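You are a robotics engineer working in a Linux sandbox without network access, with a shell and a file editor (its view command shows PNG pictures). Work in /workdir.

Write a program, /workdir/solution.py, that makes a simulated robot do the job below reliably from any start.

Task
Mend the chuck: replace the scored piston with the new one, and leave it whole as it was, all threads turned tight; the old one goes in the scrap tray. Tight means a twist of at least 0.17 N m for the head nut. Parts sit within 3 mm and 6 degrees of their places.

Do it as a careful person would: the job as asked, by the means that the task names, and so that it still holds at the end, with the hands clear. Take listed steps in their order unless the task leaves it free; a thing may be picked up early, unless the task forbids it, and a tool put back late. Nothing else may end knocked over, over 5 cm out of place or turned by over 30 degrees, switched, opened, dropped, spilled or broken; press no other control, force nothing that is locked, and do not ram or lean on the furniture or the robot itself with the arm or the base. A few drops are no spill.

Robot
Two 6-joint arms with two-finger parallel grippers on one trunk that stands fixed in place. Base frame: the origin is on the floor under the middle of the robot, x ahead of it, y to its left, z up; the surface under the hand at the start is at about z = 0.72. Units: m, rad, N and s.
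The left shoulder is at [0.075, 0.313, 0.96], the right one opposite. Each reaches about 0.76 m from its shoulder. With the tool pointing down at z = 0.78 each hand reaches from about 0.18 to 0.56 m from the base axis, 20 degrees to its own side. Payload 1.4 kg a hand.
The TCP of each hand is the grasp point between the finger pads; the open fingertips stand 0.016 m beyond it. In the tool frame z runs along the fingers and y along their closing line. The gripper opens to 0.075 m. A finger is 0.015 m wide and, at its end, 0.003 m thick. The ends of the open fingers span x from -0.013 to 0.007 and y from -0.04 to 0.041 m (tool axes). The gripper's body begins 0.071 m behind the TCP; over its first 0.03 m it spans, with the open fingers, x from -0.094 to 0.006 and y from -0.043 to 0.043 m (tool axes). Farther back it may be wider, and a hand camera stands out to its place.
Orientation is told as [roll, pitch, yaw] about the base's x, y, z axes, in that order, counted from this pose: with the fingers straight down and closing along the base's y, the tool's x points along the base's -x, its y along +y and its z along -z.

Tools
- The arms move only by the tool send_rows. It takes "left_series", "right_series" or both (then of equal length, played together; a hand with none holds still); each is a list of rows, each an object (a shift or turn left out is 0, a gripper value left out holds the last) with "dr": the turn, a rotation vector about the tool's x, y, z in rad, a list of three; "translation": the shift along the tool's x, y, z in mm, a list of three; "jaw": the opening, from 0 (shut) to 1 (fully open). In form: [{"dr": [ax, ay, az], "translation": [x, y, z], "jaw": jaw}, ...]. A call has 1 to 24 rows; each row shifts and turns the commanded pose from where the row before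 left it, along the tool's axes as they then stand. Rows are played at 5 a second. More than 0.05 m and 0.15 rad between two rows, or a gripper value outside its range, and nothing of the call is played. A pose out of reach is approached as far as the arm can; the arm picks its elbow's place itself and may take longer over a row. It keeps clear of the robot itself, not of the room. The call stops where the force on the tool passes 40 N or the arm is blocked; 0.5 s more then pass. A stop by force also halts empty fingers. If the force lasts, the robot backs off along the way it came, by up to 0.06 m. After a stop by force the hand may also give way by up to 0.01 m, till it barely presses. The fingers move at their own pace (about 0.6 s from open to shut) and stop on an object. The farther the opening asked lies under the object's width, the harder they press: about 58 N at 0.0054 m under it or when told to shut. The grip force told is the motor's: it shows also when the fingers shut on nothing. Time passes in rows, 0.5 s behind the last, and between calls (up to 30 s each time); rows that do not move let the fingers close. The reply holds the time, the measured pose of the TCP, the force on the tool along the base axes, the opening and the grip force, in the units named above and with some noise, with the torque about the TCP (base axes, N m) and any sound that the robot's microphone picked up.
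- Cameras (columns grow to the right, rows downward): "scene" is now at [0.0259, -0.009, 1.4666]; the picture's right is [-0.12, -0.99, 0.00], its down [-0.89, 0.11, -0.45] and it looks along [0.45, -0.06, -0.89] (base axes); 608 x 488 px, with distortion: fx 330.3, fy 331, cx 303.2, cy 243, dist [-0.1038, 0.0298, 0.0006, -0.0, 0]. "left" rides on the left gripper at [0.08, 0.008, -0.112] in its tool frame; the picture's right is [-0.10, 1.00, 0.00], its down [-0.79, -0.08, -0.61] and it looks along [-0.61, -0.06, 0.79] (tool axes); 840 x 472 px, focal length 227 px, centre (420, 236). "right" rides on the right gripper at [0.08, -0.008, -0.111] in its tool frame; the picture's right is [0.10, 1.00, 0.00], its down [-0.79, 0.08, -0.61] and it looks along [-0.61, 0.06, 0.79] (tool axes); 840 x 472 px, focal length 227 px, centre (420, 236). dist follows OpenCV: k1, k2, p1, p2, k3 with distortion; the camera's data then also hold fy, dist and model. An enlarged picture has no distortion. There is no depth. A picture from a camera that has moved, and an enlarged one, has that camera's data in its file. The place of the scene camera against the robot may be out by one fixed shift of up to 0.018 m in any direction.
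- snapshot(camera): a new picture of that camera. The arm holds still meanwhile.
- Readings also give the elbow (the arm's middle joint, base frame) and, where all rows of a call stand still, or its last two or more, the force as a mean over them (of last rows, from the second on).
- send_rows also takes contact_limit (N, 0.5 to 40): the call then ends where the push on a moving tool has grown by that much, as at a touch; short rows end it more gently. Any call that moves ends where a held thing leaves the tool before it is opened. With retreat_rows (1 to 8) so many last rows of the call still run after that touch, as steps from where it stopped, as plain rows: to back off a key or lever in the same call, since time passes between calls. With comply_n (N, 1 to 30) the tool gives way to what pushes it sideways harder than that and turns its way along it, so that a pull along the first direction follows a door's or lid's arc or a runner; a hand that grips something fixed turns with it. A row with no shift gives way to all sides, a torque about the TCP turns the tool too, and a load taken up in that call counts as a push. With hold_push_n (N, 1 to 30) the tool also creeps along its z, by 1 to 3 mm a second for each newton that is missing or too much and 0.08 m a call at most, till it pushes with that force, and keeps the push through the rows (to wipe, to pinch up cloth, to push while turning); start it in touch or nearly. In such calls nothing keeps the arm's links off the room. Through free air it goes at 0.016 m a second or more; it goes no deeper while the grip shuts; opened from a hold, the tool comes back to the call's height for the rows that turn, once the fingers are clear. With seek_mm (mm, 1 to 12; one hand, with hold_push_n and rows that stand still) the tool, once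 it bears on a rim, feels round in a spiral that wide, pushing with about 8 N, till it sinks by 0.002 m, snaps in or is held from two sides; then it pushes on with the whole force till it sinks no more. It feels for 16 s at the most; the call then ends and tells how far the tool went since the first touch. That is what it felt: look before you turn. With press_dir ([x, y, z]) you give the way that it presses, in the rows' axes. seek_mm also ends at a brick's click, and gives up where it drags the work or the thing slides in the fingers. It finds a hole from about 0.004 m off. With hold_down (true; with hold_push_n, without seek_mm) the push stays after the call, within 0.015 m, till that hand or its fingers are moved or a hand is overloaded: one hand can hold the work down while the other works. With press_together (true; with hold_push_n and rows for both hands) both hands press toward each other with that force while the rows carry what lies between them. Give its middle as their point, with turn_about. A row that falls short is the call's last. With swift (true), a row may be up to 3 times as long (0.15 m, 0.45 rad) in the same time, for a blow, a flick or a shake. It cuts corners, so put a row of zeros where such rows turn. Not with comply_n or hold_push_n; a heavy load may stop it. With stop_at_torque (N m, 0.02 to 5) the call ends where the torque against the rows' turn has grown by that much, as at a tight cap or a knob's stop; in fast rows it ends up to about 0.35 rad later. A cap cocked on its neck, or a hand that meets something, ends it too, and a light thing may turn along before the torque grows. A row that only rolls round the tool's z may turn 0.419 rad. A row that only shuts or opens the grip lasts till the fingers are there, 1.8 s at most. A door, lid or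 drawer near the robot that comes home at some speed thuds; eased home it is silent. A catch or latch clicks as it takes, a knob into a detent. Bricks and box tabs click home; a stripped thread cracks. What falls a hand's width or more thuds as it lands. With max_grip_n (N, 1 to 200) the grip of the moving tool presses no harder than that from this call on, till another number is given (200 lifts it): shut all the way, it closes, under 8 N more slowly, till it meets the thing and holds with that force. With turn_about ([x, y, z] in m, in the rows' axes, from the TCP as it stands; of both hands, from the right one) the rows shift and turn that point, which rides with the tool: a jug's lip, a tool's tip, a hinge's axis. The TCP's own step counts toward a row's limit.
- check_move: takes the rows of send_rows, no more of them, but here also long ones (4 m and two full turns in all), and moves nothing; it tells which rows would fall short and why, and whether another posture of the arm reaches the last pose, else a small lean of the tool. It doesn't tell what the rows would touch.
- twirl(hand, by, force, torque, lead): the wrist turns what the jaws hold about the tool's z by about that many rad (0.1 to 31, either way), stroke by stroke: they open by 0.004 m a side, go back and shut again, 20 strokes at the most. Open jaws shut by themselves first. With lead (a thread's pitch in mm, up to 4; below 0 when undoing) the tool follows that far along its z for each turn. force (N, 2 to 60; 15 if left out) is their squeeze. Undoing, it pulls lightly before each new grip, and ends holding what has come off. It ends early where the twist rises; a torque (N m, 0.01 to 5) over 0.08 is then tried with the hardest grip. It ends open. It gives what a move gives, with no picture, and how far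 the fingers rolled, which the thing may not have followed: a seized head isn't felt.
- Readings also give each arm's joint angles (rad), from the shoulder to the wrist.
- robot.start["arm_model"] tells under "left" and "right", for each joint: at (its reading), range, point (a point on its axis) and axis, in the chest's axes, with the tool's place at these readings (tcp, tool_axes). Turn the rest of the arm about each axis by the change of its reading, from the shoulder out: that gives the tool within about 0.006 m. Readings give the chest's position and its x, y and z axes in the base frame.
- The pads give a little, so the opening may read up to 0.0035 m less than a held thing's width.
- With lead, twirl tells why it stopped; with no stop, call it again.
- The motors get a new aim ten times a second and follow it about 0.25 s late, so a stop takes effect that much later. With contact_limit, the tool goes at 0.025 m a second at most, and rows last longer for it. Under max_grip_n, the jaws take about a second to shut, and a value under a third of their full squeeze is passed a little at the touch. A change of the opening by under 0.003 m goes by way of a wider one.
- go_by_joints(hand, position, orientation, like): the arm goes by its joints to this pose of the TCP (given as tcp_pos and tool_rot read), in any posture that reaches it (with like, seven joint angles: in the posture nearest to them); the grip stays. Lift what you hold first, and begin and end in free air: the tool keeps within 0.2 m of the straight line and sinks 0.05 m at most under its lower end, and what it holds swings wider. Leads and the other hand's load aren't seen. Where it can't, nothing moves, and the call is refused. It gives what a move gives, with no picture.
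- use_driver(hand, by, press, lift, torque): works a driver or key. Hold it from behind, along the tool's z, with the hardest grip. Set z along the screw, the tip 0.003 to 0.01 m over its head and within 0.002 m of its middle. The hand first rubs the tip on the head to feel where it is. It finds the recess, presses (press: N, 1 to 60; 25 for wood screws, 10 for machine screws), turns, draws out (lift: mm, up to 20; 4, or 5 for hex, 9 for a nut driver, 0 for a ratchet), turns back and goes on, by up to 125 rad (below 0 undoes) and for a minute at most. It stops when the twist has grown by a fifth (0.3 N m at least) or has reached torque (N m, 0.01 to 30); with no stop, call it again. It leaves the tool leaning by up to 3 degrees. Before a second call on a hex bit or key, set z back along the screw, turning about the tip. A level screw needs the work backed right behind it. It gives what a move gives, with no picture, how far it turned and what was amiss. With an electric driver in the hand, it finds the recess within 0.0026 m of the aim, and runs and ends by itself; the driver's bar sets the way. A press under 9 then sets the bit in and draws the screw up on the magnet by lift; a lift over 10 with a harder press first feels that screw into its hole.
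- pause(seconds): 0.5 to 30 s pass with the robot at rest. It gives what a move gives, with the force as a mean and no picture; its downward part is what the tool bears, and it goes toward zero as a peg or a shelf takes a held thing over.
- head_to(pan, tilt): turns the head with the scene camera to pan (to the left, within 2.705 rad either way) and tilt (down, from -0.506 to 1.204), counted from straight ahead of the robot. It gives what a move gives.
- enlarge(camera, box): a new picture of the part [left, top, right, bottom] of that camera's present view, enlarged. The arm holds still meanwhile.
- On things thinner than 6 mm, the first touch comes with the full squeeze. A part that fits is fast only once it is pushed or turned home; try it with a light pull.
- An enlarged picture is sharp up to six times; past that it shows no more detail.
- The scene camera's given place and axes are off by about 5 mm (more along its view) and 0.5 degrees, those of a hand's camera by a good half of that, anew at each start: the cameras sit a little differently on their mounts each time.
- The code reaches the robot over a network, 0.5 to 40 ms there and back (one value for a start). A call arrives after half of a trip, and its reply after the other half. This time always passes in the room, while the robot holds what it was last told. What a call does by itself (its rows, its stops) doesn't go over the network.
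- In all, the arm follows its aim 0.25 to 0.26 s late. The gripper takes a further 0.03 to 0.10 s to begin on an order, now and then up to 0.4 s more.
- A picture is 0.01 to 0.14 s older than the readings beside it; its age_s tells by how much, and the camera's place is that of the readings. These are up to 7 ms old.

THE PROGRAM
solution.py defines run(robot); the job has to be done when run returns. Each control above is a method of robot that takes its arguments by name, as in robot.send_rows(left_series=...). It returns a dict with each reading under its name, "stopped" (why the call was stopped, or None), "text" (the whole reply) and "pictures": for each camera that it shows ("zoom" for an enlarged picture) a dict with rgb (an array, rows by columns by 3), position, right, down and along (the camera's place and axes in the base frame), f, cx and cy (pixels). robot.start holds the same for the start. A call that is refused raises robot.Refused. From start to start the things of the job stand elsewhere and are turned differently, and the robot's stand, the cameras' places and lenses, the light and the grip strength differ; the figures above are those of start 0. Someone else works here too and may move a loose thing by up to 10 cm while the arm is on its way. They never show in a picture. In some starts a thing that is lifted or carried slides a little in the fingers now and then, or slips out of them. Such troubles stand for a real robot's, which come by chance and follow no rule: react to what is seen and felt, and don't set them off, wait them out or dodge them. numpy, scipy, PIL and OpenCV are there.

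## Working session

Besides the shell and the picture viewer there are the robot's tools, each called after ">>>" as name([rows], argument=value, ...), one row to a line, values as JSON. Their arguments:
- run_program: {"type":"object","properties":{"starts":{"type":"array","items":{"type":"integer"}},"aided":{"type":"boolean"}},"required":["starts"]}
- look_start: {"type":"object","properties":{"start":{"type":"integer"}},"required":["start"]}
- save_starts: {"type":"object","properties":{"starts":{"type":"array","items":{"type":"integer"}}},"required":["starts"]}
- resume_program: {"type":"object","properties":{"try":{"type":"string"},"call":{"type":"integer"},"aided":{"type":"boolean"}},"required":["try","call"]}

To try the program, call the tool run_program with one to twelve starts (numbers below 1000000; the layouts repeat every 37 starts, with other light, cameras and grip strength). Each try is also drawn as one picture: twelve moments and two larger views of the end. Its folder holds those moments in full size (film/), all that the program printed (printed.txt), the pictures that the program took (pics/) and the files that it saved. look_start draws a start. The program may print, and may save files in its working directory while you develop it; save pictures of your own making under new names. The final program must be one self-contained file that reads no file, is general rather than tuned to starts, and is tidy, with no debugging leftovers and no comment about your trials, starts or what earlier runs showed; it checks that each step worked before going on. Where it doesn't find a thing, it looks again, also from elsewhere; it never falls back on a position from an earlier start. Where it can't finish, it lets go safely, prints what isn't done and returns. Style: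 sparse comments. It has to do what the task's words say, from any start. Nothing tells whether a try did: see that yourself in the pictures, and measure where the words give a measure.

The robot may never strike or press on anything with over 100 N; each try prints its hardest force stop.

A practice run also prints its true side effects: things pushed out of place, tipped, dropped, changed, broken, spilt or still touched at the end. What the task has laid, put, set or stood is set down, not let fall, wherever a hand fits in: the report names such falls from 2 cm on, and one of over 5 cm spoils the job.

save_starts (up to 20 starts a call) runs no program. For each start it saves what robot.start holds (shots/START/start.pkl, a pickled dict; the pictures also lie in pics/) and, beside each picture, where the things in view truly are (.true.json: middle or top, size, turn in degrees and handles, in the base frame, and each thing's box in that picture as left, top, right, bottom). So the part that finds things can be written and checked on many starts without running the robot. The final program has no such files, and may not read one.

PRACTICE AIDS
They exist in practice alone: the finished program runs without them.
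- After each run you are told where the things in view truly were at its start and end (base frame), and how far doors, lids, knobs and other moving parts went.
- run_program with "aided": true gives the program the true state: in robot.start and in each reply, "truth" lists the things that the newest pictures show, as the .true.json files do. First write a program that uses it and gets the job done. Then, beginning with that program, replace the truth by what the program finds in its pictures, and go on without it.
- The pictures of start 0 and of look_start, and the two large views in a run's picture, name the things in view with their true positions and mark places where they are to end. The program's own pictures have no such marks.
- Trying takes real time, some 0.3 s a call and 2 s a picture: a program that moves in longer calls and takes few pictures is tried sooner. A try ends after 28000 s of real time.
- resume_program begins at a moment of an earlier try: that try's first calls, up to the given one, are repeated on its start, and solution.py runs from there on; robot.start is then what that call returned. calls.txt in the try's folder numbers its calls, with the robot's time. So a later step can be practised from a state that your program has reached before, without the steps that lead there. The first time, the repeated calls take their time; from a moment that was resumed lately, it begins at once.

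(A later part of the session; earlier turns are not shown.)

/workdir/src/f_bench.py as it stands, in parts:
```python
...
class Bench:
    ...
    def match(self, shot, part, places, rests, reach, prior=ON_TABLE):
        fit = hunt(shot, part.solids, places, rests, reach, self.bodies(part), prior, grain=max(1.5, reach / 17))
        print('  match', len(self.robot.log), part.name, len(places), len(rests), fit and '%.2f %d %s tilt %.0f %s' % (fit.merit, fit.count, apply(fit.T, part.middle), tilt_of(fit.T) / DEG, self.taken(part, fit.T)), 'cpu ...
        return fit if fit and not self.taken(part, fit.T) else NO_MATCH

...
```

>>> run_program(starts=[88,96,4,0,9,18,31,32,36,11,5,22], aided=true)

```text
start 88: the program ran to its end; ended at 1897 s after 787 calls; force stops 0; side effects: none; picture: runs/023_start88/film.png
truly, at the start (base frame, m): new piston middle [0.511, -0.27, 0.742], turned -138.0 degrees; head gasket middle [0.485, 0.178, 0.788], turned -90.0 degrees; jaw head middle [0.485, 0.178, 0.808], turned -90.0 degrees; head nut middle [0.485, 0.223, 0.826], turned -90.0 degrees; head nut middle [0.485, 0.133, 0.826], turned -90.0 degrees; scrap tray top [0.45, -0.104, 0.724], turned 126.0 degrees; scrap tray middle [0.45, -0.104, 0.732], turned 126.0 degrees; spray bottle trigger middle [0.566, 0.612, 1.125], turned to -0.0 degrees (shut 0.0, open 20.0); spray bottle middle [0.6, 0.6, 1.035], turned -20.0 degrees; blue piston tray middle [0.415, -0.272, 0.725], turned -90.0 degrees; sponge middle [0.52, 0.77, 0.916]
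truly, at the end (base frame, m): new piston middle [0.485, 0.178, 0.788], turned -71.0 degrees; head gasket middle [0.485, 0.178, 0.788], turned -90.0 degrees; jaw head middle [0.485, 0.178, 0.808], turned -90.0 degrees; head nut middle [0.356, -0.067, 0.731], turned 107.0 degrees; head nut middle [0.485, 0.133, 0.826], turned 73.0 degrees; scored piston middle [0.451, -0.102, 0.746], turned -137.0 degrees; scrap tray top [0.45, -0.104, 0.724], turned 126.0 degrees; blue piston tray middle [0.415, -0.272, 0.725], turned -90.0 degrees; spray bottle middle [0.6, 0.6, 1.035], turned -20.0 degrees; scrap tray middle [0.45, -0.104, 0.732], turned 126.0 degrees
truly, parts that move: spray bottle trigger turns from 0 (shut) to 20 (open) degrees: -0 at the start, -0 to -0 on the way, -0 at the end
DONE [' fit the head nut; clear the hands'] 7 troubles

start 96: the program ran to its end; ended at 824 s after 556 calls; force stops 0; side effects: none; picture: runs/023_start96/film.png
truly, at the start (base frame, m): new piston middle [0.348, -0.226, 0.746], turned 155.0 degrees; head gasket middle [0.435, 0.228, 0.788], turned -90.0 degrees; jaw head middle [0.435, 0.228, 0.808], turned -90.0 degrees; head nut middle [0.435, 0.273, 0.826], turned -90.0 degrees; head nut middle [0.435, 0.183, 0.826], turned -90.0 degrees; scrap tray top [0.337, -0.046, 0.724], turned -89.0 degrees; scrap tray middle [0.337, -0.046, 0.732], turned -89.0 degrees; blue piston tray middle [0.38, -0.255, 0.725], turned -72.0 degrees; leaflet middle [0.68, 0.108, 0.853], turned -86.0 degrees; spray bottle middle [0.55, 0.65, 1.035], turned -20.0 degrees
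truly, at the end (base frame, m): new piston middle [0.435, 0.228, 0.788], turned -157.0 degrees; head gasket middle [0.435, 0.228, 0.788], turned -90.0 degrees; jaw head middle [0.435, 0.227, 0.808], turned -90.0 degrees; head nut middle [0.435, 0.273, 0.826], turned 40.0 degrees; head nut middle [0.435, 0.183, 0.826], turned 41.0 degrees; scored piston middle [0.337, -0.048, 0.746], turned -131.0 degrees; scrap tray top [0.337, -0.046, 0.724], turned -89.0 degrees; blue piston tray middle [0.38, -0.255, 0.725], turned -72.0 degrees; scrap tray middle [0.337, -0.046, 0.732], turned -89.0 degrees; spray bottle middle [0.55, 0.65, 1.035], turned -20.0 degrees
truly, parts that move: drawer slides from 0 (shut) to 475 (open) mm: 0 at the start, 0 to 0 on the way, 0 at the end
DONE [] 0 troubles

start 4: the program ran to its end; ended at 982 s after 422 calls; force stops 0; side effects: service piston worn was dropped, not set down; picture: runs/023_start4/film.png
truly, at the start (base frame, m): new piston middle [0.322, -0.272, 0.742], turned 71.0 degrees; head gasket middle [0.385, 0.228, 0.788], turned -90.0 degrees; jaw head middle [0.385, 0.228, 0.808], turned -90.0 degrees; head nut middle [0.385, 0.273, 0.826], turned -90.0 degrees; head nut middle [0.385, 0.183, 0.826], turned -90.0 degrees; scrap tray top [0.415, 0.064, 0.724], turned -10.0 degrees; scrap tray middle [0.415, 0.064, 0.732], turned -10.0 degrees; blue piston tray middle [0.361, -0.204, 0.725], turned -67.0 degrees; spray bottle middle [0.5, 0.65, 1.035], turned -20.0 degrees
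truly, at the end (base frame, m): new piston middle [0.322, -0.272, 0.742], turned 71.0 degrees; head gasket middle [0.45, 0.258, 0.736], turned -82.0 degrees; guide bush middle [0.481, 0.303, 0.727], turned -134.0 degrees; jaw head middle [0.283, 0.003, 0.737], turned 150.0 degrees; head nut middle [0.483, 0.238, 0.729], turned -43.0 degrees; head nut middle [0.483, 0.171, 0.729], turned -78.0 degrees; scored piston middle [0.437, 0.127, 0.732], turned 86.0 degrees; scrap tray top [0.415, 0.064, 0.724], turned -10.0 degrees; blue piston tray middle [0.361, -0.204, 0.725], turned -67.0 degrees; spray bottle middle [0.5, 0.65, 1.035], turned -20.0 degrees
DONE [' take off the gasket; scrap the scored pi'] 11 troubles

start 0: the program ran to its end; ended at 1163 s after 705 calls; force stops 0; side effects: none; picture: runs/023_start0/film.png
truly, at the start (base frame, m): new piston middle [0.276, -0.257, 0.742], turned -57.0 degrees; head gasket middle [0.435, 0.178, 0.788], turned -90.0 degrees; jaw head middle [0.435, 0.178, 0.808], turned -90.0 degrees; head nut middle [0.435, 0.223, 0.826], turned -90.0 degrees; head nut middle [0.435, 0.133, 0.826], turned -90.0 degrees; scrap tray top [0.453, -0.068, 0.724], turned 18.0 degrees; scrap tray middle [0.453, -0.068, 0.732], turned 18.0 degrees; blue piston tray middle [0.365, -0.272, 0.725], turned -90.0 degrees; spray bottle middle [0.55, 0.6, 1.035], turned -20.0 degrees; sponge middle [0.47, 0.77, 0.916]; leaflet middle [0.661, -0.014, 0.853], turned -91.0 degrees
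truly, at the end (base frame, m): new piston middle [0.435, 0.178, 0.788], turned -6.0 degrees; head gasket middle [0.435, 0.178, 0.788], turned -90.0 degrees; jaw head middle [0.435, 0.178, 0.808], turned -90.0 degrees; head nut middle [0.435, 0.223, 0.826], turned 46.0 degrees; head nut middle [0.435, 0.133, 0.826], turned -18.0 degrees; scored piston middle [0.454, -0.068, 0.746], turned 171.0 degrees; scrap tray top [0.453, -0.068, 0.724], turned 18.0 degrees; blue piston tray middle [0.365, -0.272, 0.725], turned -90.0 degrees; spray bottle middle [0.55, 0.6, 1.035], turned -20.0 degrees
truly, parts that move: drawer slides from 0 (shut) to 475 (open) mm: 0 at the start, 0 to 0 on the way, 0 at the end
DONE [] 4 troubles

start 9: the program ran to its end; ended at 789 s after 375 calls; force stops 0; side effects: none; picture: runs/023_start9/film.png
truly, at the start (base frame, m): new piston middle [0.527, -0.155, 0.742], turned 167.0 degrees; head gasket middle [0.485, 0.128, 0.788], turned -90.0 degrees; jaw head middle [0.485, 0.128, 0.808], turned -90.0 degrees; head nut middle [0.485, 0.173, 0.826], turned -90.0 degrees; head nut middle [0.485, 0.083, 0.826], turned -90.0 degrees; scrap tray top [0.493, -0.031, 0.724], turned -71.0 degrees; scrap tray middle [0.493, -0.031, 0.732], turned -71.0 degrees; blue piston tray middle [0.415, -0.322, 0.725], turned -90.0 degrees; spray bottle middle [0.6, 0.55, 1.035], turned -20.0 degrees; spray bottle trigger middle [0.566, 0.562, 1.125], turned to -0.0 degrees (shut 0.0, open 20.0)
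truly, at the end (base frame, m): new piston middle [0.586, 0.017, 0.742], turned 176.0 degrees; head gasket middle [0.384, 0.158, 0.723], turned -90.0 degrees; guide bush middle [0.48, 0.265, 0.727], turned -73.0 degrees; jaw head middle [0.41, 0.323, 0.737], turned 85.0 degrees; head nut middle [0.401, 0.045, 0.729], turned -169.0 degrees; head nut middle [0.532, 0.25, 0.729], turned 178.0 degrees; scored piston middle [0.486, -0.04, 0.746], turned -124.0 degrees; scrap tray top [0.485, -0.041, 0.724], turned -69.0 degrees; blue piston tray middle [0.415, -0.322, 0.725], turned -90.0 degrees; spray bottle trigger middle [0.566, 0.562, 1.125], turned to -0.0 degrees (shut 0.0, open 20.0); spray bottle middle [0.6, 0.55, 1.035], turned -20.0 degrees
truly, parts that move: spray bottle trigger turns from 0 (shut) to 20 (open) degrees: -0 at the start, -0 to -0 on the way, -0 at the end
DONE [' fit the new piston; fit the gasket; fit '] 9 troubles

start 18: the program ran to its end; ended at 1138 s after 464 calls; force stops 0; side effects: none; picture: runs/023_start18/film.png
truly, at the start (base frame, m): new piston middle [0.443, -0.093, 0.742], turned 167.0 degrees; head gasket middle [0.485, 0.228, 0.788], turned -90.0 degrees; jaw head middle [0.485, 0.228, 0.808], turned -90.0 degrees; head nut middle [0.485, 0.273, 0.826], turned -90.0 degrees; head nut middle [0.485, 0.183, 0.826], turned -90.0 degrees; scrap tray top [0.565, -0.222, 0.724], turned -90.0 degrees; blue piston tray middle [0.415, -0.222, 0.725], turned -90.0 degrees; scrap tray middle [0.565, -0.222, 0.732], turned -90.0 degrees
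truly, at the end (base frame, m): new piston middle [0.443, -0.093, 0.742], turned 167.0 degrees; head gasket middle [0.383, 0.233, 0.723], turned -90.0 degrees; guide bush middle [0.495, 0.362, 0.727], turned -73.0 degrees; jaw head middle [0.381, 0.389, 0.737], turned -31.0 degrees; head nut middle [0.444, 0.107, 0.729], turned 58.0 degrees; head nut middle [0.413, 0.044, 0.729], turned 76.0 degrees; scored piston middle [0.569, -0.222, 0.746], turned 97.0 degrees; scrap tray top [0.565, -0.222, 0.724], turned -90.0 degrees; blue piston tray middle [0.415, -0.222, 0.725], turned -90.0 degrees
truly, parts that move: spray bottle trigger turns from 0 (shut) to 20 (open) degrees: -0 at the start, -0 to -0 on the way, -0 at the end
DONE [' fit the new piston; fit the gasket; fit '] 11 troubles

start 31: the program ran to its end; ended at 894 s after 603 calls; force stops 0; side effects: none; picture: runs/023_start31/film.png
truly, at the start (base frame, m): new piston middle [0.278, 0.02, 0.742], turned 136.0 degrees; head gasket middle [0.435, 0.228, 0.788], turned -90.0 degrees; jaw head middle [0.435, 0.228, 0.808], turned -90.0 degrees; head nut middle [0.435, 0.273, 0.826], turned -90.0 degrees; head nut middle [0.435, 0.183, 0.826], turned -90.0 degrees; scrap tray top [0.515, -0.222, 0.724], turned -90.0 degrees; blue piston tray middle [0.365, -0.222, 0.725], turned -90.0 degrees; scrap tray middle [0.515, -0.222, 0.732], turned -90.0 degrees
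truly, at the end (base frame, m): new piston middle [0.435, 0.229, 0.788], turned -169.0 degrees; head gasket middle [0.435, 0.228, 0.788], turned -90.0 degrees; jaw head middle [0.435, 0.228, 0.808], turned -90.0 degrees; head nut middle [0.435, 0.273, 0.826], turned 46.0 degrees; head nut middle [0.435, 0.183, 0.826], turned 66.0 degrees; scored piston middle [0.52, -0.223, 0.746], turned -159.0 degrees; scrap tray top [0.515, -0.222, 0.724], turned -90.0 degrees; blue piston tray middle [0.365, -0.222, 0.725], turned -90.0 degrees; scrap tray middle [0.515, -0.222, 0.732], turned -90.0 degrees
DONE [] 3 troubles

start 32: the program ran to its end; ended at 606 s after 290 calls; force stops 13, the hardest at 52 N; side effects: service head is still touched; picture: runs/023_start32/film.png
truly, at the start (base frame, m): new piston middle [0.531, -0.163, 0.742], turned -97.0 degrees; head gasket middle [0.485, 0.228, 0.788], turned -90.0 degrees; jaw head middle [0.485, 0.228, 0.808], turned -90.0 degrees; head nut middle [0.485, 0.273, 0.826], turned -90.0 degrees; head nut middle [0.485, 0.183, 0.826], turned -90.0 degrees; scrap tray top [0.541, -0.029, 0.724], turned 151.0 degrees; blue piston tray middle [0.415, -0.222, 0.725], turned -90.0 degrees; scrap tray middle [0.541, -0.029, 0.732], turned 151.0 degrees; spray bottle trigger middle [0.566, 0.662, 1.125], turned to -0.0 degrees (shut 0.0, open 20.0); spray bottle middle [0.6, 0.65, 1.035], turned -20.0 degrees; sponge middle [0.52, 0.82, 0.916]
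truly, at the end (base frame, m): new piston middle [0.531, -0.163, 0.742], turned -97.0 degrees; head gasket middle [0.485, 0.228, 0.789], turned -91.0 degrees; guide bush middle [0.486, 0.227, 0.795], turned -92.0 degrees; jaw head middle [0.452, 0.374, 0.9], turned -34.0 degrees; head nut middle [0.441, 0.093, 0.729], turned -111.0 degrees; head nut middle [0.408, 0.14, 0.729], turned -177.0 degrees; scored piston middle [0.485, 0.228, 0.788], turned -90.0 degrees; scrap tray top [0.541, -0.029, 0.724], turned 151.0 degrees; spray bottle middle [0.6, 0.65, 1.035], turned -20.0 degrees; spray bottle trigger middle [0.566, 0.662, 1.125], turned to -0.0 degrees (shut 0.0, open 20.0); blue piston tray middle [0.415, -0.222, 0.725], turned -90.0 degrees; sponge middle [0.52, 0.82, 0.916]
truly, parts that move: spray bottle trigger turns from 0 (shut) to 20 (open) degrees: -0 at the start, -0 to -0 on the way, -0 at the end; drawer slides from 0 (shut) to 475 (open) mm: 0 at the start, 0 to 0 on the way, 0 at the end
DONE [' take off the jaw head; take off the guid'] 14 troubles

start 36: the program ran to its end; ended at 1454 s after 776 calls; force stops 0; side effects: none; picture: runs/023_start36/film.png
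truly, at the start (base frame, m): new piston middle [0.446, 0.077, 0.742], turned 106.0 degrees; head gasket middle [0.485, 0.228, 0.788], turned -90.0 degrees; jaw head middle [0.485, 0.228, 0.808], turned -90.0 degrees; head nut middle [0.485, 0.273, 0.826], turned -90.0 degrees; head nut middle [0.485, 0.183, 0.826], turned -90.0 degrees; scrap tray top [0.565, -0.222, 0.724], turned -90.0 degrees; blue piston tray middle [0.415, -0.222, 0.725], turned -90.0 degrees; scrap tray middle [0.565, -0.222, 0.732], turned -90.0 degrees
truly, at the end (base frame, m): new piston middle [0.486, 0.228, 0.788], turned 126.0 degrees; head gasket middle [0.486, 0.228, 0.788], turned -90.0 degrees; jaw head middle [0.485, 0.228, 0.808], turned -91.0 degrees; head nut middle [0.485, 0.273, 0.826], turned 49.0 degrees; head nut middle [0.485, 0.183, 0.826], turned 16.0 degrees; scored piston middle [0.569, -0.222, 0.746], turned -147.0 degrees; scrap tray top [0.565, -0.222, 0.724], turned -90.0 degrees; blue piston tray middle [0.415, -0.222, 0.725], turned -90.0 degrees
truly, parts that move: spray bottle trigger turns from 0 (shut) to 20 (open) degrees: -0 at the start, -0 to -0 on the way, -0 at the end
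DONE [] 6 troubles

start 11: the program ran to its end; ended at 596 s after 350 calls; force stops 0; side effects: service head is still touched; picture: runs/023_start11/film.png
truly, at the start (base frame, m): new piston middle [0.275, -0.14, 0.742], turned -166.0 degrees; head gasket middle [0.504, -0.111, 0.788], turned -135.0 degrees; jaw head middle [0.504, -0.111, 0.808], turned -135.0 degrees; head nut middle [0.536, -0.079, 0.826], turned -135.0 degrees; head nut middle [0.472, -0.143, 0.826], turned -135.0 degrees; scrap tray top [0.328, -0.31, 0.724], turned -134.0 degrees; scrap tray middle [0.328, -0.31, 0.732], turned -134.0 degrees; blue piston tray middle [0.136, -0.38, 0.725], turned -135.0 degrees; leaflet middle [0.628, -0.413, 0.853], turned -140.0 degrees
truly, at the end (base frame, m): new piston middle [0.275, -0.14, 0.742], turned -166.0 degrees; head gasket middle [0.504, -0.111, 0.789], turned -135.0 degrees; guide bush middle [0.504, -0.111, 0.795], turned -135.0 degrees; jaw head middle [0.39, -0.058, 0.834], turned 162.0 degrees; head nut middle [0.497, -0.248, 0.729], turned -122.0 degrees; scored piston middle [0.504, -0.111, 0.788], turned -135.0 degrees; scrap tray top [0.328, -0.31, 0.724], turned -134.0 degrees; scrap tray middle [0.328, -0.31, 0.732], turned -134.0 degrees; blue piston tray middle [0.136, -0.38, 0.725], turned -135.0 degrees
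DONE [' take off the jaw head; take off the guid'] 14 troubles

start 5: the program ran to its end; ended at 2242 s after 710 calls; force stops 0; side effects: none; picture: runs/023_start5/film.png
truly, at the start (base frame, m): new piston middle [0.442, -0.113, 0.742], turned -46.0 degrees; head gasket middle [0.535, 0.228, 0.788], turned -90.0 degrees; jaw head middle [0.535, 0.228, 0.808], turned -90.0 degrees; head nut middle [0.535, 0.273, 0.826], turned -90.0 degrees; head nut middle [0.535, 0.183, 0.826], turned -90.0 degrees; scrap tray top [0.608, 0.025, 0.724], turned 93.0 degrees; blue piston tray middle [0.465, -0.222, 0.725], turned -90.0 degrees; scrap tray middle [0.608, 0.025, 0.732], turned 93.0 degrees
truly, at the end (base frame, m): new piston middle [0.44, -0.117, 0.742], turned -47.0 degrees; head gasket middle [0.535, 0.228, 0.789], turned -90.0 degrees; jaw head middle [0.535, 0.228, 0.808], turned -90.0 degrees; head nut middle [0.484, 0.357, 0.729], turned 134.0 degrees; head nut middle [0.445, -0.048, 0.733], turned 151.0 degrees; scrap tray top [0.608, 0.025, 0.724], turned 93.0 degrees; blue piston tray middle [0.465, -0.222, 0.725], turned -90.0 degrees
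truly, parts that move: spray bottle trigger turns from 0 (shut) to 20 (open) degrees: -0 at the start, -0 to -0 on the way, -0 at the end; drawer slides from 0 (shut) to 475 (open) mm: 0 at the start, 0 to 0 on the way, 0 at the end
DONE [' take off the head nut; take off the jaw '] 10 troubles

start 22: the program ran to its end; ended at 2180 s after 1311 calls; force stops 0; side effects: service nut on the floor; picture: runs/023_start22/film.png
truly, at the start (base frame, m): new piston middle [0.348, -0.226, 0.746], turned 155.0 degrees; head gasket middle [0.435, 0.228, 0.788], turned -90.0 degrees; jaw head middle [0.435, 0.228, 0.808], turned -90.0 degrees; head nut middle [0.435, 0.273, 0.826], turned -90.0 degrees; head nut middle [0.435, 0.183, 0.826], turned -90.0 degrees; scrap tray top [0.337, -0.046, 0.724], turned -89.0 degrees; scrap tray middle [0.337, -0.046, 0.732], turned -89.0 degrees; spray bottle trigger middle [0.516, 0.662, 1.125], turned to -0.0 degrees (shut 0.0, open 20.0); blue piston tray middle [0.38, -0.255, 0.725], turned -72.0 degrees; spray bottle middle [0.55, 0.65, 1.035], turned -20.0 degrees; sponge middle [0.47, 0.82, 0.916]
truly, at the end (base frame, m): new piston middle [0.435, 0.228, 0.788], turned -155.0 degrees; head gasket middle [0.436, 0.228, 0.789], turned -90.0 degrees; guide bush middle [0.435, 0.228, 0.799], turned -121.0 degrees; jaw head middle [0.436, 0.376, 0.737], turned 180.0 degrees; head nut middle [0.119, 0.267, 0.009], turned -105.0 degrees; head nut middle [0.388, 0.104, 0.729], turned -60.0 degrees; scored piston middle [0.341, -0.049, 0.746], turned 80.0 degrees; scrap tray top [0.337, -0.046, 0.724], turned -89.0 degrees; blue piston tray middle [0.38, -0.255, 0.725], turned -72.0 degrees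; spray bottle middle [0.55, 0.65, 1.035], turned -20.0 degrees; scrap tray middle [0.337, -0.046, 0.732], turned -89.0 degrees
truly, parts that move: spray bottle trigger turns from 0 (shut) to 20 (open) degrees: -0 at the start, -0 to -0 on the way, -0 at the end; drawer slides from 0 (shut) to 475 (open) mm: 0 at the start, 0 to 0 on the way, 0 at the end
DONE [' fit the jaw head; fit the head nut; fit '] 14 troubles
```

```bash
cd /workdir; cat > rs.py <<'E'
import sys,re,ast
def view(run,keys,lo=0,hi=1e9):
    name=''; prev=None; n=0
    for l in open('/workdir/runs/%s/out.txt'%run):
        s=l.strip()
        m=re.match(r'(?:fix|see|held|match|sits|TROUBLE|INJECT|FOUND) (\d+)',s)
        if m: n=int(m[1])
        if s.startswith(('INJECT','Trouble')): name=next((w for w in('nut','bush','gasket','scored','new','jaw head') if w in s),name)
        if not lo<=n<=hi: continue
        if s.startswith('TRUTH'):
            if not(prev or '').startswith(('TROUBLE','FOUND')): continue
            s='   true '+' '.join('%s y%d t%d'%([int(round(1000*v)) for v in t[1]],t[2],t[3]) for t in ast.literal_eval(s[6:]) if name in t[0] and t[1])
            if s==view.last: continue
            view.last=s
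        elif not s.startswith(keys): prev=s; continue
        prev=s; print(re.sub(r'(\d\d\.\d)\d+',r'\1',re.sub(' +',' ',s))[:170])
view.last=''
K=('INJECT','Trouble','FOUND','GRAB','LAY','CRASH')
a=sys.argv
view(a[1],K+tuple(a[4:]),*map(int,a[2:4]))
E
for s in 0 31 36; do echo "=== $s"; python3 rs.py 023_start$s; done
```

```text
=== 0
INJECT 189 guide bush [374.1 132.8 864.4] 9 23
Trouble: the guide bush has slipped.
 true [381, 163, 727] y-112 t0
FOUND 197 guide bush [376.4 168.7 724.8] 0.024282976481032413
GRAB guide bush cost 1.8 left 26.0 z axis [ 0.59 -0.14 -0.8 ] y axis [ 0.23 0.97 -0. ] lay 0
GRAB guide bush cost 1.5 left 26.0 z axis [ 0.6 -0.06 -0.8 ] y axis [0.1 1. 0. ] lay 0
LAY guide bush 0 cpu 35
FOUND 219 guide bush [353.9 100.3 723.9] 0.05215649376476895
 true [358, 95, 727] y-100 t0
INJECT 249 scored piston [467.8 7.36 884.1] 24 35
Trouble: the scored piston has slipped.
 true [377, 103, 732] y-154 t90
FOUND 260 scored piston [371.4 108.5 732.1] 90.0
GRAB scored piston cost 2.7 left 10.0 z axis [ 0.32 -0.66 -0.68] y axis [ 0.9 0.43 -0. ] lay 0
GRAB scored piston cost 1.4 left 10.0 z axis [ 0.32 -0.66 -0.68] y axis [ 0.9 0.43 -0. ] lay 0
LAY scored piston 0 cpu 124
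FOUND 286 scored piston [287.2 103.6 742.8] 0.086773190285939
 true [293, 97, 742] y-161 t0
INJECT 421 guide bush [346.6 109.1 860.6] 9 23
Trouble: the guide bush has slipped.
 true [342, 92, 727] y-91 t0
FOUND 429 guide bush [337.0 97.0 723.9] 0.02885475018420357
INJECT 463 jaw head [398.1 294.4 863.9] 12 26
Trouble: the jaw head has slipped.
 true [379, 312, 737] y-33 t0
FOUND 471 jaw head [374.4 319.0 736.8] 0.2414324577557015
=== 31
INJECT 157 head nut [457.9 111.9 839.6] 18 29
Trouble: the head nut has slipped.
 true [397, 99, 729] y-49 t0 [445, 117, 729] y-51 t0
FOUND 165 head nut [451.3 121.1 728.8] 0.018510604227068198
INJECT 220 gasket [334.9 247.9 812.2] 15 22
Trouble: the gasket has slipped.
 true [326, 242, 723] y-90 t0
FOUND 227 gasket [332.2 246.9 721.9] 0.06697508842919687
INJECT 351 guide bush [490.2 359.9 826.7] 6 24
Trouble: the guide bush has slipped.
 true [478, 355, 727] y-99 t0
FOUND 359 guide bush [486.3 359.8 723.9 ] 0.07907085165367785
=== 36
INJECT 148 head nut [511.0 215.8 867.5] 7 27
Trouble: the head nut has slipped.
 true [399, 125, 729] y-126 t0 [494, 189, 826] y30 t1
FOUND 208 head nut [578.7 208.6 732.4] 90.0
Trouble: the head nut lies where no hand gets hold of it.
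FOUND 217 head nut [495.9 184.7 827.5] 0.03930702829665969
GRAB head nut cost 0.1 left 25.0 z axis [-0. 0. -1.] y axis [-0.69 0.73 0. ] lay 0
GRAB head nut cost 0.3 left 25.0 z axis [ 0.02 -0.01 -1. ] y axis [-0.94 0.35 -0.02] lay 0
GRAB head nut cost 0.2 left 25.0 z axis [ 0.03 -0. -1. ] y axis [-0.99 0.14 -0.03] lay 0
LAY head nut 0 cpu 345
FOUND 257 head nut [497.8 102.7 729.7] 0.05034799381924446
 true [399, 125, 729] y-126 t0 [497, 108, 729] y-95 t0
INJECT 315 gasket [384.3 234.8 825.2] 13 21
Trouble: the gasket has slipped.
 true [396, 232, 723] y-90 t0
FOUND 322 gasket [397.9 228.7 721.6] 0.11663072794202053
INJECT 332 scored piston [425.9 72.8 879.8] 16 34
Trouble: the scored piston has slipped.
 true [477, 96, 732] y-151 t90
FOUND 349 scored piston [478.2 91.8 732.9] 90.0
GRAB scored piston cost 5.8 right 10.0 z axis [ 0.09 0.51 -0.86] y axis [0.83 0.43 0.34] lay 1
GRAB scored piston cost 2.3 right 10.0 z axis [ 0.08 0.51 -0.86] y axis [0.82 0.45 0.34] lay 1
LAY scored piston 1 cpu 500
FOUND 394 scored piston [431.0 -55.3 743.5] 0.04921252177421245
 true [431, -51, 742] y-121 t0
INJECT 514 jaw head [437.5 343.7 864.4] 10 26
Trouble: the jaw head has slipped.
 true [433, 362, 737] y0 t0
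FOUND 522 jaw head [436.3 358.8 735.9 ] 0.22063542017904442
INJECT 663 head nut [406.6 150.6 863.7 ] 14 35
Trouble: the head nut has slipped.
 true [399, 142, 729] y-116 t0 [485, 183, 826] y16 t0
FOUND 671 head nut [400.6 138.3 728.9] 0.019963063734883893
```

```bash
cd /workdir && for s in 88 4 9 18 ; do echo "=== $s"; python3 rs.py 023_start$s | uniq; done
```

```text
=== 88
Trouble: the head nut has slipped.
 true [357, -67, 731] y107 t54 [485, 133, 826] y73 t0
FOUND 585 head nut [365.1 -75.0 731.3] 90.0
 true [356, -67, 731] y107 t53 [485, 133, 826] y73 t0
GRAB head nut cost 3.7 left 25.0 z axis [ 0.65 -0.34 -0.68] y axis [0.46 0.89 0. ] lay 1
Trouble: the head nut does not lie as it seemed to.
FOUND 635 head nut [483.8 -80.7 745.1] 59.5
GRAB head nut cost 4.1 right 25.0 z axis [ 0. 0. -1.] y axis [-0.95 0.31 0. ] lay 1
Trouble: the head nut does not lie as it seemed to.
FOUND 679 head nut [358.7 -79.3 730.0] 51.9
GRAB head nut cost 3.0 right 25.0 z axis [ 0.04 -0.2 -0.98] y axis [-0.98 -0.17 0. ] lay 0
Trouble: the head nut does not lie as it seemed to.
FOUND 697 head nut [358.6 -71.1 732.2] 90.0
GRAB head nut cost 10.3 left 25.0 z axis [ 0. -0. -1.] y axis [-0.05 1. -0. ] lay 12
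Trouble: the head nut does not lie as it seemed to.
FOUND 746 head nut [ 734.0 -212.8 732.7] 90.0
GRAB head nut cost 24.8 right 25.0 z axis [ 0.59 0.53 -0.61] y axis [-0.76 0.1 -0.64] lay 12
Trouble: the head nut does not lie as it seemed to.
FOUND 781 head nut [359.6 -76.6 731.9 ] 89.9
GRAB head nut cost 3.7 left 25.0 z axis [ 0.57 -0.46 -0.68] y axis [ 0.63 0.78 -0. ] lay 1
Trouble: the head nut does not lie as it seemed to.
=== 4
INJECT 86 head nut [446.2 251.4 849.6] 15 29
Trouble: the head nut has slipped.
 true [435, 240, 729] y-26 t0 [385, 183, 826] y-90 t0
FOUND 100 head nut [434.4 251.4 729.6] 0.032098038552957585
GRAB head nut cost 0.5 left 25.0 z axis [ 0. 0. -1.] y axis [0.11 0.99 0. ] lay 0
GRAB head nut cost 0.0 left 25.0 z axis [ 0. 0. -1.] y axis [0.11 0.99 0. ] lay 0
LAY head nut 0 cpu 43
FOUND 123 head nut [479.3 248.9 729.3] 0.04788909650749657
 true [480, 237, 729] y-26 t0 [385, 183, 826] y-90 t0
INJECT 199 jaw head [336.3 237.1 867.0] 7 22
Trouble: the jaw head has slipped.
 true [289, 271, 737] y-74 t180
FOUND 211 jaw head [288.5 282.3 736.2] 179.8
GRAB jaw head cost 0.6 left 45 z axis [ 0.11 -0.39 -0.91] y axis [-0.96 -0.28 0. ] lay 16
GRAB jaw head cost 0.0 left 45 z axis [ 0.11 -0.39 -0.91] y axis [-0.96 -0.28 0.01] lay 16
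LAY jaw head 16 cpu 150
Trouble: something is in the way of the jaw head.
 true [293, 229, 777] y-51 t88
LAY jaw head 16 cpu 155
Trouble: something is in the way of the jaw head.
 true [268, 121, 777] y77 t106
LAY jaw head 18 cpu 157
FOUND 259 jaw head [294.2 39.0 736.8] 179.9
 true [294, 29, 737] y86 t180
GRAB jaw head cost 0.9 left 45 z axis [ 0.02 0.41 -0.91] y axis [ 1. -0.06 0. ] lay 16
GRAB jaw head cost 0.0 left 45 z axis [ 0.03 0.41 -0.91] y axis [ 1. -0.06 0. ] lay 16
LAY jaw head 16 cpu 236
FOUND 304 jaw head [290.5 18.5 775.3] 90.5
 true [290, 9, 776] y-82 t90
GRAB jaw head cost 3.5 right 45 z axis [-0.1 0.59 -0.8 ] y axis [-0.99 -0.16 -0. ] lay 2
GRAB jaw head cost 0.5 right 45 z axis [-0.09 0.59 -0.8 ] y axis [-0.99 -0.15 -0. ] lay 2
LAY jaw head 2 cpu 488
FOUND 353 jaw head [283.9 12.2 737.0] 0.2516569171931196
 true [283, 3, 737] y150 t0
INJECT 387 gasket [388.2 281.6 881.0] 8 28
Trouble: the gasket has slipped.
 true [450, 258, 736] y-82 t166
FOUND 395 gasket [449.7 269.7 735.5] 12.5
Trouble: the gasket lies where no hand gets hold of it.
FOUND 400 gasket [449.3 269.8 736.6] 13.2
Trouble: the gasket lies where no hand gets hold of it.
FOUND 405 gasket [449.3 269.8 736.6] 13.2
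Trouble: the gasket lies where no hand gets hold of it.
FOUND 410 gasket [449.5 269.7 736.5] 13.4
Trouble: the gasket lies where no hand gets hold of it.
FOUND 415 gasket [449.3 269.8 736.6] 13.1
Trouble: the gasket lies where no hand gets hold of it.
FOUND 420 gasket [449.4 269.8 736.6] 13.3
Trouble: the gasket lies where no hand gets hold of it.
=== 9
INJECT 166 jaw head [451.2 217.4 872.1] 11 27
Trouble: the jaw head has slipped.
 true [410, 323, 737] y85 t0
FOUND 174 jaw head [408.7 319.6 736.7] 0.06587519699788005
INJECT 205 gasket [384.3 152.3 797.0] 16 22
Trouble: the gasket has slipped.
 true [384, 158, 723] y-90 t0
FOUND 212 gasket [382.7 154.1 722.1] 0.06518997500461533
INJECT 283 new piston [517.9 52.3 888.9] 24 36
Trouble: the new piston has slipped.
 true [586, 17, 742] y176 t0
FOUND 291 new piston [576.3 20.0 742.8] 51.9
GRAB new piston cost 5.6 left 10.0 z axis [ 0.68 -0.17 -0.72] y axis [0.73 0.04 0.68] lay 0
GRAB new piston cost 2.7 left 10.0 z axis [ 0.45 -0.19 -0.87] y axis [0.77 0.58 0.27] lay 0
GRAB new piston cost 2.3 left 10.0 z axis [ 0.45 -0.19 -0.87] y axis [0.77 0.58 0.27] lay 0
Trouble: the new piston is not between the fingers.
FOUND 312 new piston [575.9 19.7 743.1] 51.9
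GRAB new piston cost 6.0 left 10.0 z axis [ 0.68 -0.17 -0.72] y axis [0.73 0.04 0.68] lay 0
GRAB new piston cost 2.7 left 10.0 z axis [ 0.45 -0.19 -0.87] y axis [0.77 0.58 0.27] lay 0
GRAB new piston cost 2.3 left 10.0 z axis [ 0.45 -0.19 -0.87] y axis [0.77 0.58 0.27] lay 0
Trouble: the new piston is not between the fingers.
FOUND 332 new piston [577.4 18.9 742.0] 51.9
GRAB new piston cost 6.5 right 10.0 z axis [ 0.47 0.2 -0.86] y axis [0.8 0.33 0.51] lay 1
Trouble: the new piston does not lie as it seemed to.
FOUND 348 new piston [576.8 3.84 743.8 ] 52.0
GRAB new piston cost 2.2 right 10.0 z axis [ 0.56 0.47 -0.68] y axis [-0.64 0.77 0. ] lay 0
Trouble: the new piston does not lie as it seemed to.
FOUND 358 new piston [576.3 5.78 743.3] 51.9
GRAB new piston cost 2.2 right 10.0 z axis [ 0.56 0.47 -0.68] y axis [-0.64 0.77 -0. ] lay 0
Trouble: the new piston does not lie as it seemed to.
FOUND 368 new piston [573.9 4.45 744.5] 52.0
GRAB new piston cost 2.2 right 10.0 z axis [ 0.56 0.47 -0.68] y axis [-0.64 0.76 0. ] lay 0
Trouble: the new piston does not lie as it seemed to.
=== 18
INJECT 82 head nut [475.2 215.4 861.4] 8 34
Trouble: the head nut has slipped.
 true [482, 251, 834] y18 t0 [485, 183, 826] y-90 t0
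FOUND 99 head nut [483.5 249.2 834.6 ] 0.007275115910694944
GRAB head nut cost 0.1 left 25.0 z axis [-0. -0. -1.] y axis [ 0.98 0.18 -0. ] lay 0
GRAB head nut cost 0.1 left 25.0 z axis [-0.01 -0. -1. ] y axis [ 1. 0.05 -0.01] lay 0
LAY head nut 0 cpu 49
FOUND 125 head nut [445.6 104.1 729.6] 0.039299019303889675
 true [444, 107, 729] y58 t0 [485, 183, 826] y-90 t0
INJECT 186 head nut [418.3 132.1 844.6] 13 30
Trouble: the head nut has slipped.
 true [444, 107, 729] y58 t0 [433, 144, 729] y-19 t0
FOUND 210 head nut [435.5 141.7 728.9] 0.009083747618882223
GRAB head nut cost 1.4 left 25.0 z axis [ 0. -0. -1.] y axis [ 0.75 -0.67 0. ] lay 0
GRAB head nut cost 0.0 left 25.0 z axis [ 0. -0. -1.] y axis [ 0.75 -0.67 0. ] lay 0
LAY head nut 0 cpu 108
FOUND 259 head nut [411.9 42.0 728.7] 0.013993920352889419
 true [444, 107, 729] y58 t0 [413, 44, 729] y76 t0
INJECT 272 jaw head [465.3 293.4 868.6] 9 27
Trouble: the jaw head has slipped.
 true [364, 214, 742] y-106 t90
FOUND 301 jaw head [365.5 211.4 739.8] 89.6
GRAB jaw head cost 3.0 left 26 z axis [ 0.01 -0. -1. ] y axis [ 0.96 -0.27 0.01] lay 3
GRAB jaw head cost 0.0 left 26 z axis [ 0. -0. -1.] y axis [ 0.96 -0.27 0. ] lay 3
LAY jaw head 3 cpu 509
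FOUND 333 jaw head [382.2 386.9 736.4] 0.10619502560813066
 true [381, 389, 737] y-31 t0
INJECT 383 scored piston [441.7 107.4 880.6 ] 13 35
Trouble: the scored piston has slipped.
 true [432, 141, 730] y-97 t104
FOUND 391 scored piston [433.6 138.2 730.6] 103.2
GRAB scored piston cost 2.2 left 10.0 z axis [ 0.73 -0.08 -0.68] y axis [0.12 0.99 0. ] lay 3
GRAB scored piston cost 1.8 left 10.0 z axis [ 0.73 -0.09 -0.68] y axis [0.12 0.99 0. ] lay 3
LAY scored piston 3 cpu 579
FOUND 424 scored piston [385.3 103.6 742.9] 0.07791971561020244
 true [384, 107, 742] y-180 t0
Trouble: the left hand does not reach its goal.
 true [569, -222, 746] y97 t0
Trouble: the left hand does not reach its goal.
```

```bash
cd /workdir && for s in 32 11 5 22 ; do echo "=== $s"; python3 rs.py 023_start$s | uniq | cut -c1-130; done
```

```text
=== 32
INJECT 193 jaw head [454.1 311.6 867.3] 11 27
Trouble: the jaw head has slipped.
 true [309, 351, 737] y134 t180
FOUND 207 jaw head [304.8 344.6 736.5] 172.0
GRAB jaw head cost 1.2 left 45 z axis [-0.37 0.34 -0.87] y axis [ 0.71 0.7 -0.03] lay 16
GRAB jaw head cost 0.2 left 45 z axis [-0.35 0.35 -0.87] y axis [ 0.73 0.69 -0.02] lay 16
LAY jaw head 16 cpu 87
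FOUND 239 jaw head [420.5 359.6 774.7] 89.9
 true [426, 363, 776] y0 t90
GRAB jaw head cost 1.6 left 26 z axis [ 0. 0. -1.] y axis [-1. -0. -0.] lay 2
GRAB jaw head cost 0.7 left 26 z axis [-0. -0. -1.] y axis [-1. -0. 0.] lay 2
LAY jaw head 2 cpu 118
Trouble: the left arm stopped: stopped in row 15 (left hand): the force on the tool passed its limit at 40 N (the readings are fro
 true [456, 361, 857] y-34 t27
LAY jaw head 2 cpu 123
Trouble: the left arm stopped: stopped in row 10 (left hand): the force on the tool passed its limit at 44 N (the readings are fro
 true [438, 362, 865] y-34 t23
LAY jaw head 2 cpu 127
Trouble: the left arm stopped: stopped in row 9 (left hand): the force on the tool passed its limit at 42 N (the readings are from
 true [438, 362, 864] y-34 t23
LAY jaw head 2 cpu 131
Trouble: the left arm stopped: stopped in row 8 (left hand): the force on the tool passed its limit at 52 N (the readings are from
 true [432, 387, 910] y-35 t17
LAY jaw head 2 cpu 134
Trouble: the left arm stopped: stopped in row 3 (left hand): the force on the tool passed its limit at 40 N (the readings are from
 true [458, 386, 903] y-31 t18
LAY jaw head 2 cpu 137
Trouble: the left arm stopped: stopped in row 3 (left hand): the force on the tool passed its limit at 40 N (the readings are from
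 true [451, 376, 902] y-35 t19
LAY jaw head 2 cpu 141
Trouble: the left arm stopped: stopped in row 5 (left hand): the force on the tool passed its limit at 40 N (the readings are from
 true [451, 380, 907] y-34 t17
LAY jaw head 2 cpu 144
Trouble: the left arm stopped: stopped in row 3 (left hand): the force on the tool passed its limit at 40 N (the readings are from
 true [458, 386, 902] y-31 t18
LAY jaw head 2 cpu 148
Trouble: the left arm stopped: stopped in row 3 (left hand): the force on the tool passed its limit at 40 N (the readings are from
 true [453, 378, 904] y-34 t17
LAY jaw head 2 cpu 152
Trouble: the left arm stopped: stopped in row 3 (left hand): the force on the tool passed its limit at 40 N (the readings are from
 true [452, 376, 902] y-35 t18
LAY jaw head 2 cpu 155
Trouble: the left arm stopped: stopped in row 4 (left hand): the force on the tool passed its limit at 40 N (the readings are from
 true [450, 382, 907] y-34 t17
LAY jaw head 2 cpu 159
Trouble: the left arm stopped: stopped in row 3 (left hand): the force on the tool passed its limit at 40 N (the readings are from
 true [453, 384, 905] y-33 t17
LAY jaw head 2 cpu 163
Trouble: the left arm stopped: stopped in row 3 (left hand): the force on the tool passed its limit at 40 N (the readings are from
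 true [452, 374, 900] y-34 t19
=== 11
INJECT 280 jaw head [458.4 -88.8 867.1] 7 24
Trouble: the jaw head has slipped.
 true [459, -52, 737] y-151 t180
FOUND 288 jaw head [458.8 -50.8 735.9] 179.9
GRAB jaw head cost 1.0 right 45 z axis [ 0.37 0.2 -0.91] y axis [-0.48 0.88 -0. ] lay 16
GRAB jaw head cost 0.8 right 45 z axis [ 0.37 0.21 -0.91] y axis [-0.48 0.88 0.01] lay 16
LAY jaw head 16 cpu 62
FOUND 313 jaw head [416.6 -54.6 775.6] 90.0
 true [417, -55, 776] y135 t90
GRAB jaw head cost 1.0 right 26 z axis [-0. 0. -1.] y axis [-0.72 0.7 0. ] lay 2
GRAB jaw head cost 0.9 right 26 z axis [ 0. -0. -1.] y axis [-0.72 0.7 -0. ] lay 2
LAY jaw head 2 cpu 104
Trouble: the right arm stopped: out of reach.
 true [414, -55, 774] y166 t16
LAY jaw head 2 cpu 107
Trouble: the right arm stopped: out of reach.
 true [397, -54, 811] y165 t13
LAY jaw head 2 cpu 110
Trouble: the right arm stopped: out of reach.
 true [383, -54, 832] y165 t14
LAY jaw head 2 cpu 113
Trouble: the right arm stopped: out of reach.
 true [385, -54, 834] y165 t13
LAY jaw head 2 cpu 116
Trouble: the right arm stopped: out of reach.
 true [382, -57, 835] y165 t13
LAY jaw head 2 cpu 119
Trouble: the right arm stopped: out of reach.
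 true [384, -56, 834] y165 t13
LAY jaw head 2 cpu 122
Trouble: the right arm stopped: out of reach.
 true [383, -55, 837] y165 t13
LAY jaw head 2 cpu 125
Trouble: the right arm stopped: out of reach.
 true [383, -56, 834] y165 t13
LAY jaw head 2 cpu 128
Trouble: the right arm stopped: out of reach.
 true [382, -57, 834] y165 t13
LAY jaw head 2 cpu 132
Trouble: the right arm stopped: out of reach.
 true [390, -55, 833] y164 t13
LAY jaw head 2 cpu 135
Trouble: the right arm stopped: out of reach.
 true [392, -60, 833] y162 t13
LAY jaw head 2 cpu 138
Trouble: the right arm stopped: out of reach.
 true [392, -58, 830] y163 t14
LAY jaw head 2 cpu 141
Trouble: the right arm stopped: out of reach.
 true [390, -58, 834] y162 t13
=== 5
INJECT 92 head nut [495.7 358.4 819.2] 21 28
Trouble: the head nut has slipped.
 true [579, 335, 731] y-133 t53 [535, 183, 826] y-90 t0
FOUND 121 head nut [572.6 339.0 731.7] 90.0
GRAB head nut cost 10.1 left 25.0 z axis [ 0. 0. -1.] y axis [-0.98 -0.2 -0. ] lay 12
GRAB head nut cost 4.3 left 25.0 z axis [ 0. 0. -1.] y axis [-1. 0.03 0. ] lay 3
LAY head nut 3 cpu 57
FOUND 182 head nut [529.6 353.4 731.8] 89.9
 true [524, 354, 731] y158 t56 [535, 183, 826] y-90 t0
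GRAB head nut cost 4.3 left 25.0 z axis [ 0.7 -0.2 -0.68] y axis [0.27 0.96 0. ] lay 1
Trouble: the head nut does not lie as it seemed to.
FOUND 214 head nut [525.6 354.6 731.9 ] 90.0
GRAB head nut cost 5.2 left 25.0 z axis [ 0.66 -0.31 -0.68] y axis [ 0.42 0.91 -0. ] lay 1
Trouble: the head nut does not lie as it seemed to.
FOUND 276 head nut [518.8 351.4 730.8] 51.9
GRAB head nut cost 3.0 left 25.0 z axis [-0.04 -0.2 -0.98] y axis [-0.98 0.18 0. ] lay 0
GRAB head nut cost 0.7 left 25.0 z axis [ 0. 0. -1.] y axis [-0.88 0.48 0. ] lay 1
LAY head nut 1 cpu 371
FOUND 301 head nut [483.0 360.8 729.0] 0.040606193438661155
 true [484, 357, 729] y134 t0 [535, 183, 826] y-90 t0
INJECT 373 head nut [513.9 141.4 850.2] 9 26
Trouble: the head nut has slipped.
 true [484, 357, 729] y134 t0 [500, -103, 729] y13 t180
FOUND 408 head nut [497.8 -99.5 729.0] 179.9
GRAB head nut cost 3.8 left 25.0 z axis [ 0.73 0.02 -0.68] y axis [-0.03 1. 0. ] lay 13
GRAB head nut cost 1.0 left 25.0 z axis [ 0.73 -0.03 -0.68] y axis [ 0.04 1. -0. ] lay 13
LAY head nut 13 cpu 467
FOUND 463 head nut [439.0 -48.2 730.8] 51.9
 true [484, 357, 729] y134 t0 [445, -48, 733] y151 t90
GRAB head nut cost 3.1 right 25.0 z axis [-0. -0. -1.] y axis [ 0. 1. -0.] lay 0
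Trouble: the head nut does not lie as it seemed to.
FOUND 538 head nut [435.0 -47.9 730.9] 51.9
GRAB head nut cost 3.1 right 25.0 z axis [ 0. -0. -1.] y axis [0. 1. 0.] lay 0
Trouble: the head nut does not lie as it seemed to.
FOUND 583 head nut [442.9 -52.5 732.8 ] 89.9
GRAB head nut cost 3.0 right 25.0 z axis [ 0.17 -0.47 -0.87] y axis [-0.94 -0.33 -0. ] lay 1
Trouble: the head nut does not lie as it seemed to.
FOUND 595 head nut [440.4 -47.4 733.0] 89.9
GRAB head nut cost 8.1 right 25.0 z axis [-0.35 0.47 -0.81] y axis [0.36 0.87 0.34] lay 1
Trouble: the head nut does not lie as it seemed to.
FOUND 646 head nut [434.8 -49.4 730.6] 52.0
GRAB head nut cost 3.1 right 25.0 z axis [ 0. 0. -1.] y axis [-0. 1. -0.] lay 0
Trouble: the head nut does not lie as it seemed to.
FOUND 701 head nut [537.6 541.4 730.8] 52.0
GRAB head nut cost 26.9 left 25.0 z axis [-0.1 0.56 -0.82] y axis [0.98 0.17 0. ] lay 12
Trouble: something is in the way of the left hand.
=== 22
INJECT 89 head nut [386.4 148.3 862.2] 20 38
Trouble: the head nut has slipped.
 true [335, 168, 729] y177 t180 [435, 183, 826] y-90 t0
FOUND 99 head nut [331.9 167.5 727.8] 179.9
GRAB head nut cost 2.8 left 13.0 z axis [-0.23 0.34 -0.91] y axis [0.82 0.57 0. ] lay 15
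GRAB head nut cost 2.4 left 13.0 z axis [-0.19 0.36 -0.91] y axis [0.89 0.46 0. ] lay 15
Trouble: the head nut is not between the fingers.
 true [335, 168, 729] y176 t180 [435, 183, 826] y-90 t0
FOUND 112 head nut [332.5 167.6 728.4] 179.9
 true 
GRAB head nut cost 2.8 left 13.0 z axis [-0.24 0.33 -0.91] y axis [0.81 0.59 0. ] lay 15
GRAB head nut cost 2.7 left 13.0 z axis [-0.19 0.36 -0.91] y axis [0.87 0.49 0.01] lay 15
Trouble: the head nut is not between the fingers.
 true [306, 242, 729] y-34 t180 [435, 183, 826] y-90 t0
FOUND 126 head nut [302.6 240.9 724.0] 0.04651103627508357
INJECT 209 jaw head [418.6 289.7 869.8] 8 27
Trouble: the jaw head has slipped.
 true [267, 212, 737] y-91 t180
FOUND 243 jaw head [264.7 211.7 735.6] 179.8
GRAB jaw head cost 3.0 left 45 z axis [ 0.01 0.41 -0.91] y axis [ 1. -0.03 -0. ] lay 16
GRAB jaw head cost 0.0 left 45 z axis [ 0.01 0.41 -0.91] y axis [ 1. -0.03 -0. ] lay 16
LAY jaw head 16 cpu 420
FOUND 285 jaw head [378.2 357.1 776.0] 89.8
 true [387, 376, 776] y-150 t90
GRAB jaw head cost 1.0 left 45 z axis [ 0.56 0.22 -0.8 ] y axis [-0.36 0.93 0. ] lay 2
Trouble: the jaw head does not lie as it seemed to.
 true [376, 369, 778] y-150 t77
FOUND 295 jaw head [332.5 345.5 737.4] 0.20187502862929568
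 true [335, 346, 737] y-150 t0
INJECT 309 guide bush [446.8 319.8 861.7] 10 23
Trouble: the guide bush has slipped.
 true [606, 343, 727] y-165 t180
FOUND 335 guide bush [602.7 340.2 725.4] 0.06468658119165475
INJECT 367 scored piston [414.9 112.2 879.7] 12 33
Trouble: the scored piston has slipped.
 true [477, 22, 732] y120 t90
FOUND 388 scored piston [473.7 20.5 732.5 ] 90.0
 true 
GRAB scored piston cost 11.4 left 10.0 z axis [ 0.18 0.1 -0.98] y axis [-0.5 0.87 0. ] lay 12
GRAB scored piston cost 11.1 left 10.0 z axis [ 0.18 0.1 -0.98] y axis [-0.5 0.87 0. ] lay 12
LAY scored piston 12 cpu 801
FOUND 412 scored piston [431.2 57.4 732.3] 90.0
 true [435, 59, 732] y60 t90
GRAB scored piston cost 5.3 right 10.0 z axis [-0.19 0.48 -0.86] y axis [0.48 0.81 0.34] lay 1
GRAB scored piston cost 2.3 right 10.0 z axis [-0.19 0.48 -0.86] y axis [0.48 0.81 0.34] lay 1
LAY scored piston 1 cpu 852
FOUND 454 scored piston [446.5 -85.8 743.2] 0.0809171482443003
 true [451, -82, 742] y67 t0
Trouble: the jaw head does not go on to its seat.
 true [434, 228, 811] y90 t0
Trouble: the jaw head does not go on to its seat.
 true [435, 228, 811] y90 t0
Trouble: the jaw head does not go on to its seat.
 true [435, 229, 811] y90 t0
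Trouble: the jaw head does not go on to its seat.
 true [434, 228, 811] y90 t0
Trouble: the jaw head does not go on to its seat.
 true [434, 228, 811] y90 t1
Trouble: the jaw head does not go on to its seat.
 true [434, 228, 811] y90 t0
LAY jaw head 0 cpu 906
```

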